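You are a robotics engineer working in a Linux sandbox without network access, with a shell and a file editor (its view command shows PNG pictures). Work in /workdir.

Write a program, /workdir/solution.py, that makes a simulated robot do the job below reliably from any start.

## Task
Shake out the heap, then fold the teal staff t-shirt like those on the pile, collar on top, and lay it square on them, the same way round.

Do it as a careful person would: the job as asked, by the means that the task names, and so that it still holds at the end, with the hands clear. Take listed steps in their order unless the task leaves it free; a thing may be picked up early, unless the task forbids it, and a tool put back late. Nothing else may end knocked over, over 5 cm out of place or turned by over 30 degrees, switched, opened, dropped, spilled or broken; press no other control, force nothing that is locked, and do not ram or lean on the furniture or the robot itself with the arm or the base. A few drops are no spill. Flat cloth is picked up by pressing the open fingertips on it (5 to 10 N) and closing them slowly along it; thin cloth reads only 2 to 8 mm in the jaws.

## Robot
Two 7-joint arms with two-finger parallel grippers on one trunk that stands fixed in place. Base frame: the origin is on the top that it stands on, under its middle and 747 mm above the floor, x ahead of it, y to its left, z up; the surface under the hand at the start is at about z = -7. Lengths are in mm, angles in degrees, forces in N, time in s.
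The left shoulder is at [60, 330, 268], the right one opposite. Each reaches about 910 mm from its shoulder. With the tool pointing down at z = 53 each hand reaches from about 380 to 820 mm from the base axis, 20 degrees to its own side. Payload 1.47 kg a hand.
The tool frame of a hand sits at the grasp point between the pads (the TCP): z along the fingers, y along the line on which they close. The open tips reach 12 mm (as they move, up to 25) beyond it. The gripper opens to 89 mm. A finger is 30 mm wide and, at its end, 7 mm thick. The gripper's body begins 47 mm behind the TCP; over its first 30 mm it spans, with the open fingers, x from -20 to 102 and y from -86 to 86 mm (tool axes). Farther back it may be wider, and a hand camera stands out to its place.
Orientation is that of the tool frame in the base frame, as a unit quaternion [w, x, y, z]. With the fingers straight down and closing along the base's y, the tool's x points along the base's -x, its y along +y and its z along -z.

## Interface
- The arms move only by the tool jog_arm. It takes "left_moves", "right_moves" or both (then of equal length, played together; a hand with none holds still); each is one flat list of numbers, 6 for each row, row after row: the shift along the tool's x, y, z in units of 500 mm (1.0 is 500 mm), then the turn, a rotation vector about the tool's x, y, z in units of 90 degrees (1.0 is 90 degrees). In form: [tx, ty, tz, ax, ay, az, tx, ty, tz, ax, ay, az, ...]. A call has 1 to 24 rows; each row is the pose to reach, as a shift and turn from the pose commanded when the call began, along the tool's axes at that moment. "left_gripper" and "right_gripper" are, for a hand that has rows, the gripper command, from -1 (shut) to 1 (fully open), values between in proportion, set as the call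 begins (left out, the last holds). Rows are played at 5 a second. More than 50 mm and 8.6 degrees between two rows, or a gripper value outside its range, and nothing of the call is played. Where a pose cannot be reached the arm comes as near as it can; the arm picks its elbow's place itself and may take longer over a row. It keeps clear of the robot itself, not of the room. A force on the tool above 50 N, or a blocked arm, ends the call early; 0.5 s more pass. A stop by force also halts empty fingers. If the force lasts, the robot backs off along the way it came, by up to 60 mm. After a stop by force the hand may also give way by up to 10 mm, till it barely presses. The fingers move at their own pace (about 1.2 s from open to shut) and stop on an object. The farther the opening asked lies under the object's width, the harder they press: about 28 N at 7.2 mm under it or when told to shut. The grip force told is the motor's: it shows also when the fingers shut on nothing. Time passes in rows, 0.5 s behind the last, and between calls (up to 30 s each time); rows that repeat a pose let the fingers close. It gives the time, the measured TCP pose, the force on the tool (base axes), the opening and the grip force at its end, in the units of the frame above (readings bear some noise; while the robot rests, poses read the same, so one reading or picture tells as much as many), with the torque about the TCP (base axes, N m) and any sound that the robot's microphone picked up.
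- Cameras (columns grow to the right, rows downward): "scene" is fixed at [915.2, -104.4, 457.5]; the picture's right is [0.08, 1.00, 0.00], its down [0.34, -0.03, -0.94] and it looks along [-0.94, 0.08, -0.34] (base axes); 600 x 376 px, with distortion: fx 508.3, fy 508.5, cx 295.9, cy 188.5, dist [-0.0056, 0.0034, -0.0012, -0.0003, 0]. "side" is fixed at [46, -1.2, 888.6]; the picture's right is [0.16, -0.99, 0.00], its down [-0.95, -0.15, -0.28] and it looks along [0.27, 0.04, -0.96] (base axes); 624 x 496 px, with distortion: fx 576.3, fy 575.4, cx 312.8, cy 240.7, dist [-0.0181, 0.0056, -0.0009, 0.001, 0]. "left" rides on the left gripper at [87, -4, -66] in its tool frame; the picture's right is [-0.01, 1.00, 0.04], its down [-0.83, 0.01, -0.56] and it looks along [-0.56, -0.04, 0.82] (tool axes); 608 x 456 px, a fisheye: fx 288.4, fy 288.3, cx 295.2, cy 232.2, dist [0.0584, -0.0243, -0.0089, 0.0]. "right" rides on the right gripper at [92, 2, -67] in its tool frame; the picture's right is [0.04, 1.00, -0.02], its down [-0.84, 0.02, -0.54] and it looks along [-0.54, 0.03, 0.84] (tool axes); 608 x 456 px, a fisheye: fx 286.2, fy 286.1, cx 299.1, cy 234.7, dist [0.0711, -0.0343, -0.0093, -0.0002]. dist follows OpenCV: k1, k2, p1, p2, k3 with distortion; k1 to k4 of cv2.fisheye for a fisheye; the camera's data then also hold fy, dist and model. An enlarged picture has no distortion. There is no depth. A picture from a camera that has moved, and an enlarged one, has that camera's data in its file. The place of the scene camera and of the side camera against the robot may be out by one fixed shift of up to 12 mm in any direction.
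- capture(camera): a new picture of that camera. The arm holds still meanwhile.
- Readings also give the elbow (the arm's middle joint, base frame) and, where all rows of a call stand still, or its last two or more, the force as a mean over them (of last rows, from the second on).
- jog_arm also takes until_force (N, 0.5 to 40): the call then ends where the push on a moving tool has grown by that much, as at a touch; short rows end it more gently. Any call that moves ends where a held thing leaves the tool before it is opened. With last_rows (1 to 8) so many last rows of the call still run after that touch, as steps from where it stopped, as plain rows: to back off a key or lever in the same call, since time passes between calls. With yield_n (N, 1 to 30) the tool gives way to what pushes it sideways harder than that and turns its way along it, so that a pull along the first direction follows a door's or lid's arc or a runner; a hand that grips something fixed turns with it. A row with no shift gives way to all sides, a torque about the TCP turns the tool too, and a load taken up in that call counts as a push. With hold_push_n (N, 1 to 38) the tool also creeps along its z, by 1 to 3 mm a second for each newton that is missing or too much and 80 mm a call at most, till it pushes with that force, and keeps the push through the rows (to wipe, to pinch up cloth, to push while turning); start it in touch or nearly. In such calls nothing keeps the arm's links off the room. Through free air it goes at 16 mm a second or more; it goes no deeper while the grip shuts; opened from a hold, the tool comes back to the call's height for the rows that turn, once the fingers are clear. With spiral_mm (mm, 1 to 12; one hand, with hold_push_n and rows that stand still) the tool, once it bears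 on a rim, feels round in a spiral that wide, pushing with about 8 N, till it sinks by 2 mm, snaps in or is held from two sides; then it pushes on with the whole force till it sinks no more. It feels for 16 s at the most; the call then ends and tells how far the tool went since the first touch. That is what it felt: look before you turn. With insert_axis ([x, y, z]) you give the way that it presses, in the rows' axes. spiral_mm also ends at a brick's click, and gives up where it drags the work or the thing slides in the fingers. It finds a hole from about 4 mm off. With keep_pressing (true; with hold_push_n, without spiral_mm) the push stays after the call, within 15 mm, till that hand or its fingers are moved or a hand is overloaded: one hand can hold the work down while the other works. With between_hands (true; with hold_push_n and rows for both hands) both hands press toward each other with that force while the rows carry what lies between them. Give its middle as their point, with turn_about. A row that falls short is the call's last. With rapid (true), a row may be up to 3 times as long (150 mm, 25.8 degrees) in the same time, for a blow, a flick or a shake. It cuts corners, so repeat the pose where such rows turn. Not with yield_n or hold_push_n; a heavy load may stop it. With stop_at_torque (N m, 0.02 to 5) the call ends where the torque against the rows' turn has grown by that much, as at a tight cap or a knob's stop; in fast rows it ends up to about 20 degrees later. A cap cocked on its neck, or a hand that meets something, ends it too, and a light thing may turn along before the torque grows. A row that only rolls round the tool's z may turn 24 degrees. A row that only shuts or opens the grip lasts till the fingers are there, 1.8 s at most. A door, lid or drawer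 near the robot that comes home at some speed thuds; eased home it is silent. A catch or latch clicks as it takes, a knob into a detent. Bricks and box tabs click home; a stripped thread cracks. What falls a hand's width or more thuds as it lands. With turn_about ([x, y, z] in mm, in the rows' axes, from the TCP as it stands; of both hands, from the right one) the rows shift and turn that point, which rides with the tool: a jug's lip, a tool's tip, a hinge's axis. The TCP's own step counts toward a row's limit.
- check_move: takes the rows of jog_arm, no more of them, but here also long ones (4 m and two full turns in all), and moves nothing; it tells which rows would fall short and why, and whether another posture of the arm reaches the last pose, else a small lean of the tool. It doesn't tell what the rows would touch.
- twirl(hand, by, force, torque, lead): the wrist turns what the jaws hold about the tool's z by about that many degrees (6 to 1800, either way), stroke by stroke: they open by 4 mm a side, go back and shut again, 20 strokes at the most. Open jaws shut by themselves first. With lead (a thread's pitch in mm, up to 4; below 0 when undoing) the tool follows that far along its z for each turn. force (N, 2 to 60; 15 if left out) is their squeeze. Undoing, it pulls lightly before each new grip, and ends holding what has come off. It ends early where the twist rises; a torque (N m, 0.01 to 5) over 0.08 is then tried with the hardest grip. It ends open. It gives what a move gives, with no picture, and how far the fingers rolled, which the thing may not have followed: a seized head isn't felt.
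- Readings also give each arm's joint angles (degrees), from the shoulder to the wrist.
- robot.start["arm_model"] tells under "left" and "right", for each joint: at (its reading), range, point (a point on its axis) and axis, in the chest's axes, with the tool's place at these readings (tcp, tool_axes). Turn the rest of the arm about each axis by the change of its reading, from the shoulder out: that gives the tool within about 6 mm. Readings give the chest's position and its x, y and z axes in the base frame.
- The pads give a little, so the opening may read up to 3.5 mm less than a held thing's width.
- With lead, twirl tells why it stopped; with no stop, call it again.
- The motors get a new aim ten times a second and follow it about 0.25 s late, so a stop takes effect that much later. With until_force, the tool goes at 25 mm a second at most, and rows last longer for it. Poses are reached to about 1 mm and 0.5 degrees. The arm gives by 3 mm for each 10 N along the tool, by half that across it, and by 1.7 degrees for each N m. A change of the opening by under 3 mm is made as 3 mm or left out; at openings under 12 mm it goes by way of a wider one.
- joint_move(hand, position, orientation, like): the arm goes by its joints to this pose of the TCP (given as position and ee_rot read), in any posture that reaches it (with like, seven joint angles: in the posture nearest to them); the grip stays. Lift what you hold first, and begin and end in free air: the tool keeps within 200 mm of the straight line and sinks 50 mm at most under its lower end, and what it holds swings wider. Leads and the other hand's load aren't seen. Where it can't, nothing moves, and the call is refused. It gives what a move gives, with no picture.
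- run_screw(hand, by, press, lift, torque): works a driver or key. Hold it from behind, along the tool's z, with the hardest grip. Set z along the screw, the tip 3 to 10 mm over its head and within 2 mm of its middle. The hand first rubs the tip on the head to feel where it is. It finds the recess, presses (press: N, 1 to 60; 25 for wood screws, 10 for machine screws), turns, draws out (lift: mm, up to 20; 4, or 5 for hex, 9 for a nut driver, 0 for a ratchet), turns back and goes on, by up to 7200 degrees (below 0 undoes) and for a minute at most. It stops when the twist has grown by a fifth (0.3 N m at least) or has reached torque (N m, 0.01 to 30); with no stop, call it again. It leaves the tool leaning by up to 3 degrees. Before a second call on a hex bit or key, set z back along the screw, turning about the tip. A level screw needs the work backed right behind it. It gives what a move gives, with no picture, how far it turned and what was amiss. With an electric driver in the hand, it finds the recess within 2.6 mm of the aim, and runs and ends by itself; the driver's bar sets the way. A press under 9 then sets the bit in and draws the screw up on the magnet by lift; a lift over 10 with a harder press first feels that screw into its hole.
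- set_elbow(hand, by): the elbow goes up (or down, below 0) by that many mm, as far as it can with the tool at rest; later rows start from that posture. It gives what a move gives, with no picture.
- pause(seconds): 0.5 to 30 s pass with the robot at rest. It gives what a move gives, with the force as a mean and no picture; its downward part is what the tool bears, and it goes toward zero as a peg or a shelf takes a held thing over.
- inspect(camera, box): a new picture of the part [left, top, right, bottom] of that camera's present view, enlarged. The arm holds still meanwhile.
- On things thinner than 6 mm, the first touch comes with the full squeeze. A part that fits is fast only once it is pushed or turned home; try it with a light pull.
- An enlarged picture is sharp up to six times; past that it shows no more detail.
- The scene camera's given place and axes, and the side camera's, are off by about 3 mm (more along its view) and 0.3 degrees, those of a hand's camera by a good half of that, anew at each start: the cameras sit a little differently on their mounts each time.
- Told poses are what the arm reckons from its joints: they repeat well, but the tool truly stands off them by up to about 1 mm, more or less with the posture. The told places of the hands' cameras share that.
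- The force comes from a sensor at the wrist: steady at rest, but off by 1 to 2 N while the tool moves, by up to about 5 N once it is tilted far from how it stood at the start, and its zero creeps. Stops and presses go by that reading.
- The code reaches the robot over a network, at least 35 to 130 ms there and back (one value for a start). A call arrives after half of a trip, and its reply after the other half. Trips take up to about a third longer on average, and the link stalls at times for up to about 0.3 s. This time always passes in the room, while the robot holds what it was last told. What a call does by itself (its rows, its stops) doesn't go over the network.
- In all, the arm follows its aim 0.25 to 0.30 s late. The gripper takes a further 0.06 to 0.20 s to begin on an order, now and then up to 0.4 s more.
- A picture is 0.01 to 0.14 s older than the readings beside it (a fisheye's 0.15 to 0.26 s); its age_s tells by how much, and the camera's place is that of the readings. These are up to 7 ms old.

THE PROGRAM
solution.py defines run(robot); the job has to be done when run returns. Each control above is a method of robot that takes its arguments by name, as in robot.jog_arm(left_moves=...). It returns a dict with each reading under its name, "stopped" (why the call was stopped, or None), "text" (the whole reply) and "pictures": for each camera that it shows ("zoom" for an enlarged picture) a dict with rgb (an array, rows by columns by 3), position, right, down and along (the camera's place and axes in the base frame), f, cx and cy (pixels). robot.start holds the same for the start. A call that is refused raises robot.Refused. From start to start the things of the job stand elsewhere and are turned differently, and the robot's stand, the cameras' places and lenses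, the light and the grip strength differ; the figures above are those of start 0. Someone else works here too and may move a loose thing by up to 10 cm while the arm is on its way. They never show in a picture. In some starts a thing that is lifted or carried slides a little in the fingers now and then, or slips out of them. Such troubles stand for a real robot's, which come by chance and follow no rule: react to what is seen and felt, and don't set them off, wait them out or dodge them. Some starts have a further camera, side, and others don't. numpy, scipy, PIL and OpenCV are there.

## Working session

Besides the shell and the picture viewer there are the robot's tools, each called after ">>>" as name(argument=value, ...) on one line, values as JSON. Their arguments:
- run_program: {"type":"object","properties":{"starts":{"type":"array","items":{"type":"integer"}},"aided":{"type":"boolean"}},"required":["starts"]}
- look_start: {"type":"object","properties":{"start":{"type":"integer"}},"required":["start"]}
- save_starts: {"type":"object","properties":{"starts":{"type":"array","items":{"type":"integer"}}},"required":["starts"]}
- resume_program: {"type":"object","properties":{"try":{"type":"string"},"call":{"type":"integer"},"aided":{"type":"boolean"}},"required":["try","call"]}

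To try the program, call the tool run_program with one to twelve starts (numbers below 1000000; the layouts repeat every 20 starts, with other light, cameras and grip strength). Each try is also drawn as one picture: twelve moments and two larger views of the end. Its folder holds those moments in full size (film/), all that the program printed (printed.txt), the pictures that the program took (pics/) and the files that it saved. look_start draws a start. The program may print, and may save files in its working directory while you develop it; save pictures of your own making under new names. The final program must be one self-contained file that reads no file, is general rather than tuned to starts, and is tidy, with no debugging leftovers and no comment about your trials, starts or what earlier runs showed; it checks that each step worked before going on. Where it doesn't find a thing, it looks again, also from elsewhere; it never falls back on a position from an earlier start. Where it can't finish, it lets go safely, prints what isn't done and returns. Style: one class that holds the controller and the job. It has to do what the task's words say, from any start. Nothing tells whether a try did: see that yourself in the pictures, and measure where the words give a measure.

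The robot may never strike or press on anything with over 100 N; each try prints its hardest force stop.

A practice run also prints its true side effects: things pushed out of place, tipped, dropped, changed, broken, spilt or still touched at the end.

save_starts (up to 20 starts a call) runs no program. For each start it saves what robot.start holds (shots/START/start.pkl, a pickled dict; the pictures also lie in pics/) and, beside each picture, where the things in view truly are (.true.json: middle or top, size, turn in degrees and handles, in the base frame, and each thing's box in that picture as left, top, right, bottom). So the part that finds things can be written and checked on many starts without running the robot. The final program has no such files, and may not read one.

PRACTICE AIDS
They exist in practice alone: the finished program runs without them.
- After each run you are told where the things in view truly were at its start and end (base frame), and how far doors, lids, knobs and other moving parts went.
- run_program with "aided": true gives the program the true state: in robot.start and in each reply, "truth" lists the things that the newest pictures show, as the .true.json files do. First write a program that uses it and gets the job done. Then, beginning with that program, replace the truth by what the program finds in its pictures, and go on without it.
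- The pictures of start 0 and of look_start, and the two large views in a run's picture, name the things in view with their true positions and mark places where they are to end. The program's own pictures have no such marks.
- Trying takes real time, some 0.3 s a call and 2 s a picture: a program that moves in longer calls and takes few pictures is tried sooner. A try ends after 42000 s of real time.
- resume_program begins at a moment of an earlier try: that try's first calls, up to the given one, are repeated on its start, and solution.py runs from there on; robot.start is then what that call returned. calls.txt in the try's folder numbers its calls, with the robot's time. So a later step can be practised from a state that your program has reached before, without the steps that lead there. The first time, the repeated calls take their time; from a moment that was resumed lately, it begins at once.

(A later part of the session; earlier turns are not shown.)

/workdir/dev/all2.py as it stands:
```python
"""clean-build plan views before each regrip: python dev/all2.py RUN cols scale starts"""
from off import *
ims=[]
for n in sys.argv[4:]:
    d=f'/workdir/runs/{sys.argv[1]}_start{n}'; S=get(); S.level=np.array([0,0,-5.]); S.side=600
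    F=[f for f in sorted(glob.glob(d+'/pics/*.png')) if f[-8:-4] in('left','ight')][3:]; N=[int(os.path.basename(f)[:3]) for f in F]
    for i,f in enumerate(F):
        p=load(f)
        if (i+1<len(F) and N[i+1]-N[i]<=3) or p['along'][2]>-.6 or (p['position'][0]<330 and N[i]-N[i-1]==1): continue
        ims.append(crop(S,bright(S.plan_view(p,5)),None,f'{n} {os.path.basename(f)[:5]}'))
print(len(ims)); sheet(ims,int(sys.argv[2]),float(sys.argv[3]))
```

View /workdir/v/a.jpg

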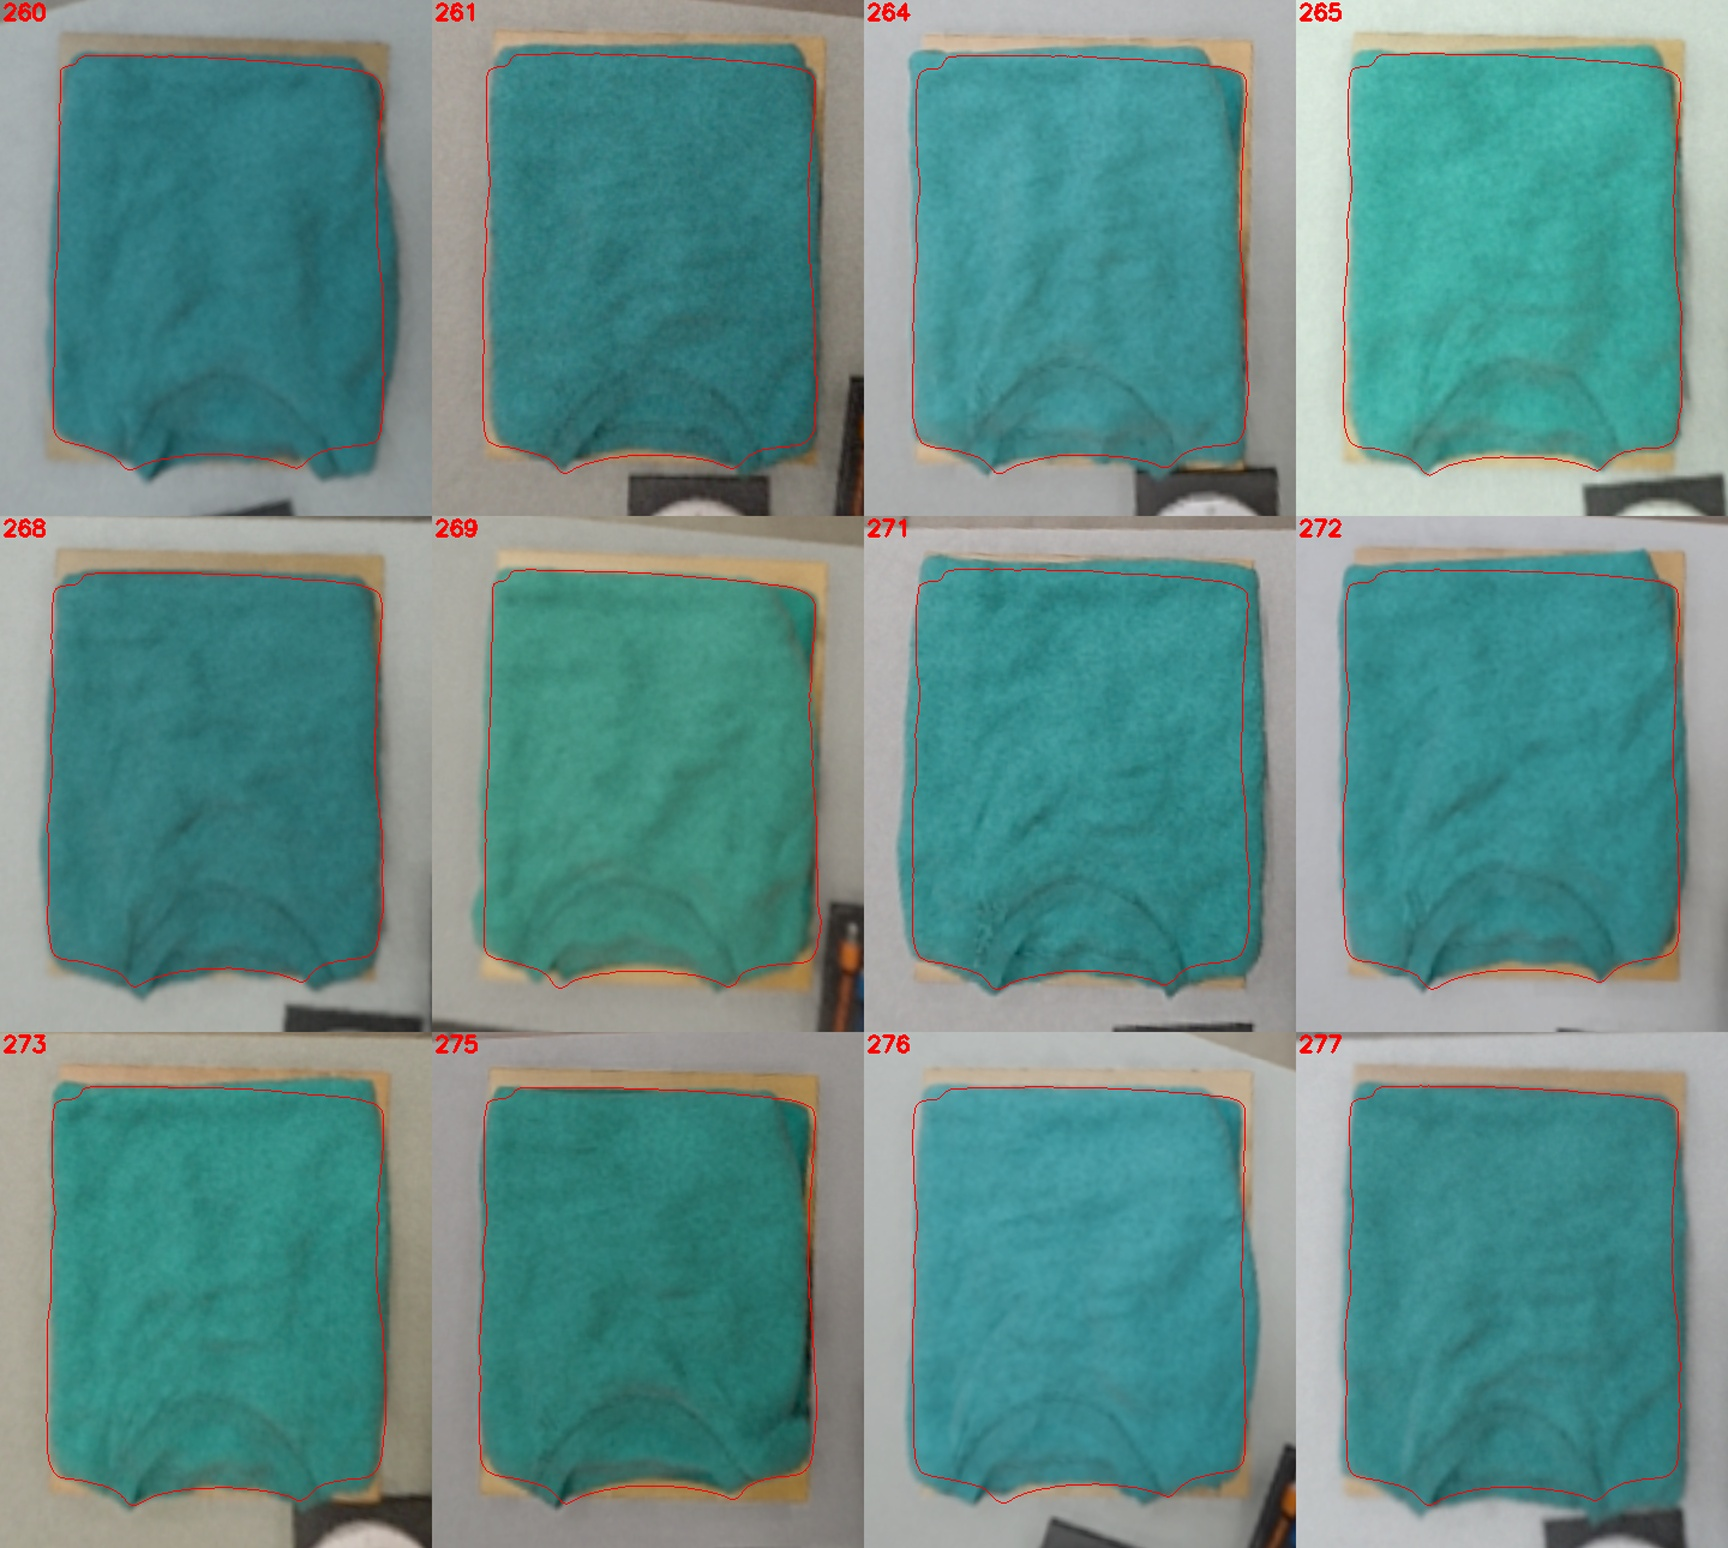

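View /workdir/v/near.jpg

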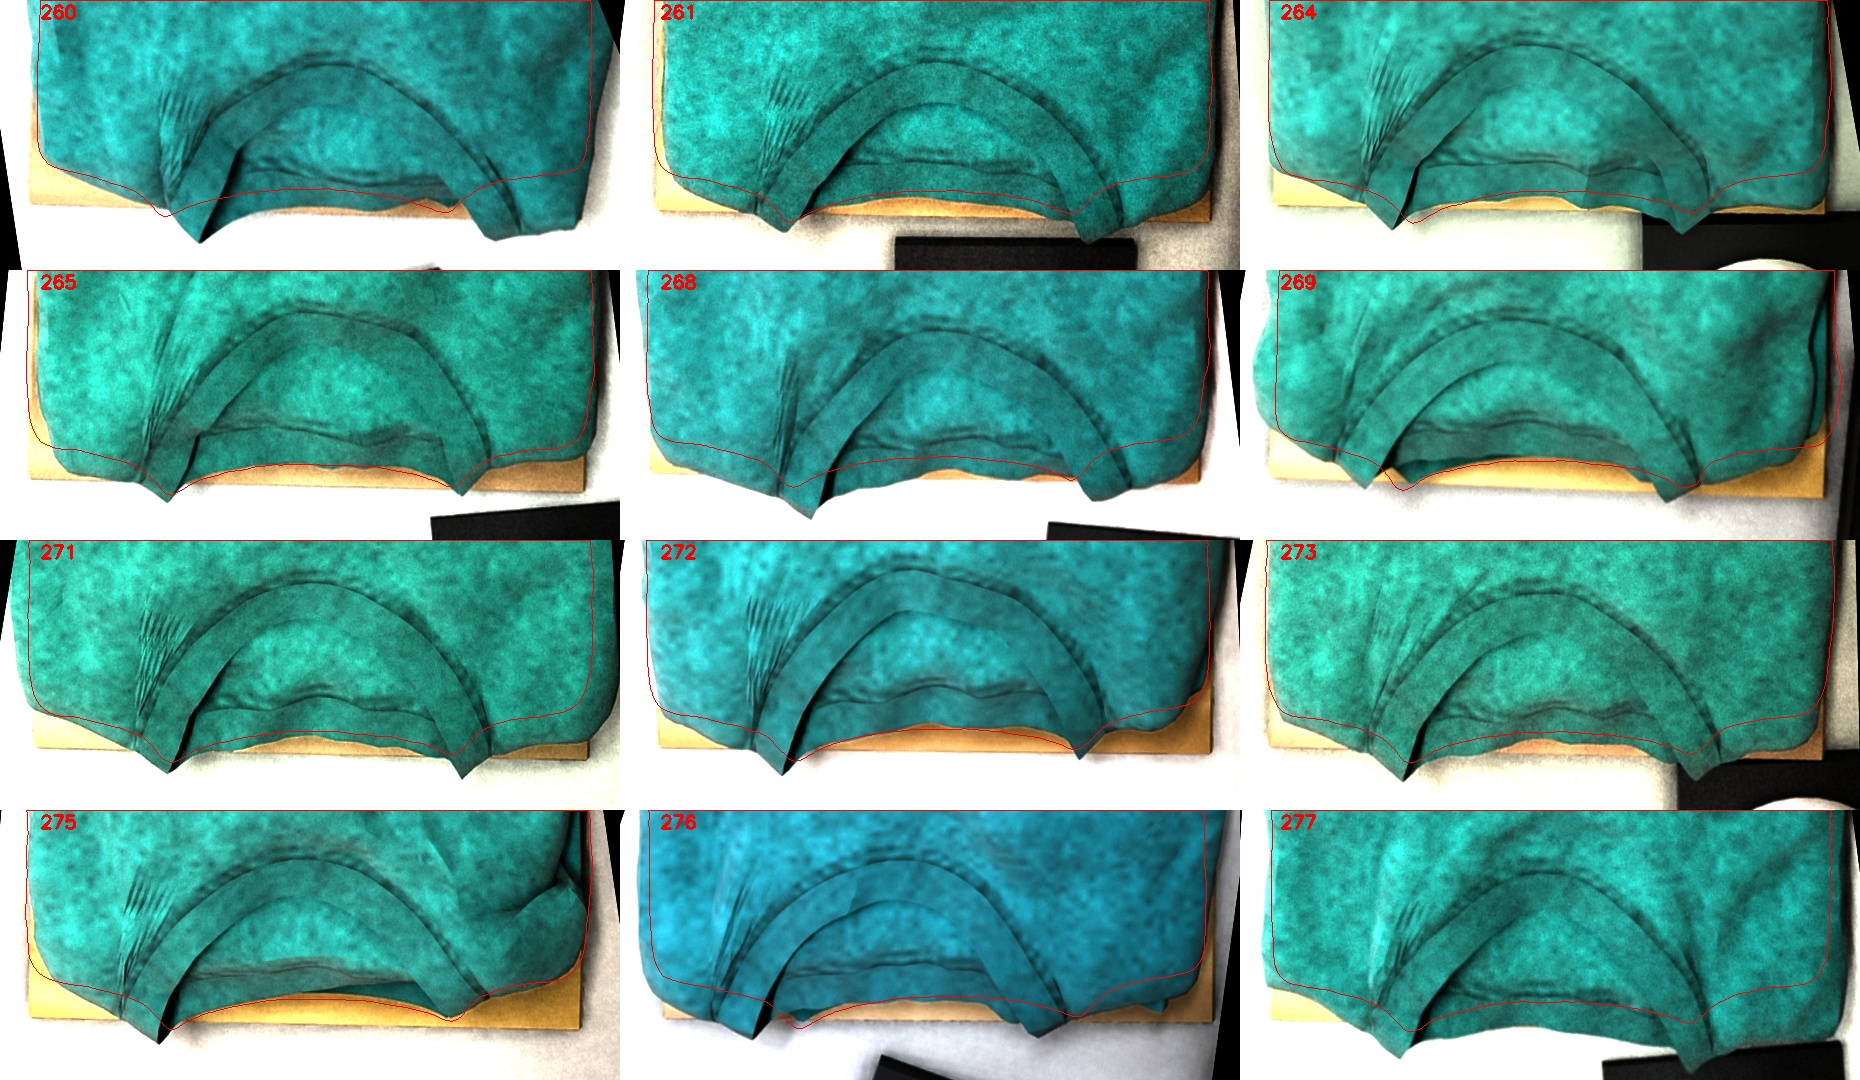

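```bash
cd /workdir; md5sum solution.py runs/025_start240/solution.py runs/026_start277/solution.py; grep -n "open(\|truth\|dbg\|pickle\|^import\|^from\|^class\|^def \|print(" solution.py; ls runs/026_start265/pics | grep png | head -14 | tr '\n' ' '; sed -n 8,20p runs/026_start265/calls.txt | tr '\n' ';'; python dev/all2.py 025 5 0.6 265
```

```text
893a3c51d44978fc212778c2cf167f3c  solution.py
893a3c51d44978fc212778c2cf167f3c  runs/025_start240/solution.py
893a3c51d44978fc212778c2cf167f3c  runs/026_start277/solution.py
6:import cv2
7:import numpy as np
8:from scipy import ndimage, stats
9:from scipy.spatial.transform import Rotation
42:class Trouble(Exception):
46:class ShirtFolder:
1213:            print(f"Setback: {trouble}.")
1235:                print("The shirt lies folded on the pile.")
1239:        print("Not done: the shirt doesn't lie neatly folded on the pile.")
1242:def run(robot):
000_left.png 000_right.png 000_scene.png 000_side.png 004_left.png 008_right.png 010_right.png 011_left.png 025_right.png 026_left.png 035_right.png 038_right.png 047_left.png 050_left.png 8 16.1 s capture;9 16.2 s capture;10 18.4 s jog_arm;11 19.6 s jog_arm;12 25.4 s jog_arm;13 29.0 s jog_arm;14 32.2 s jog_arm;15 33.8 s jog_arm;16 36.6 s jog_arm;17 39.0 s jog_arm;18 41.2 s jog_arm;19 41.2 s capture;20 41.3 s capture;0Traceback (most recent call last):
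  File "/workdir/dev/all2.py", line 11, in <module>
    print(len(ims)); sheet(ims,int(sys.argv[2]),float(sys.argv[3]))
                     ~~~~~^^^^^^^^^^^^^^^^^^^^^^^^^^^^^^^^^^^^^^^^^
  File "/workdir/dev/off.py", line 25, in sheet
    o=np.vstack([np.hstack(ims[i:i+cols]) for i in range(0,len(ims),cols)])[...,::-1]
      ~~~~~~~~~^^^^^^^^^^^^^^^^^^^^^^^^^^^^^^^^^^^^^^^^^^^^^^^^^^^^^^^^^^^^
    return _nx.concatenate(arrs, 0, dtype=dtype, casting=casting)
           ~~~~~~~~~~~~~~~^^^^^^^^^^^^^^^^^^^^^^^^^^^^^^^^^^^^^^^
ValueError: need at least one array to concatenate
```

View /workdir/v/a.jpg

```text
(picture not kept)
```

```bash
cd /workdir; python dev/all2.py 026 7 0.6 265
```

```text
12
```

View /workdir/v/a.jpg

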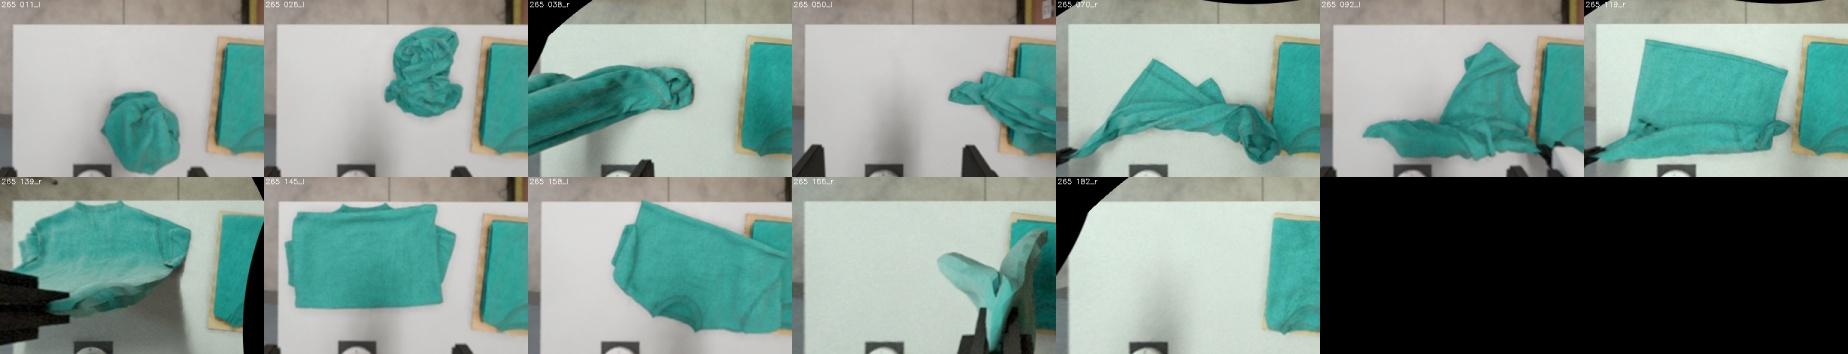

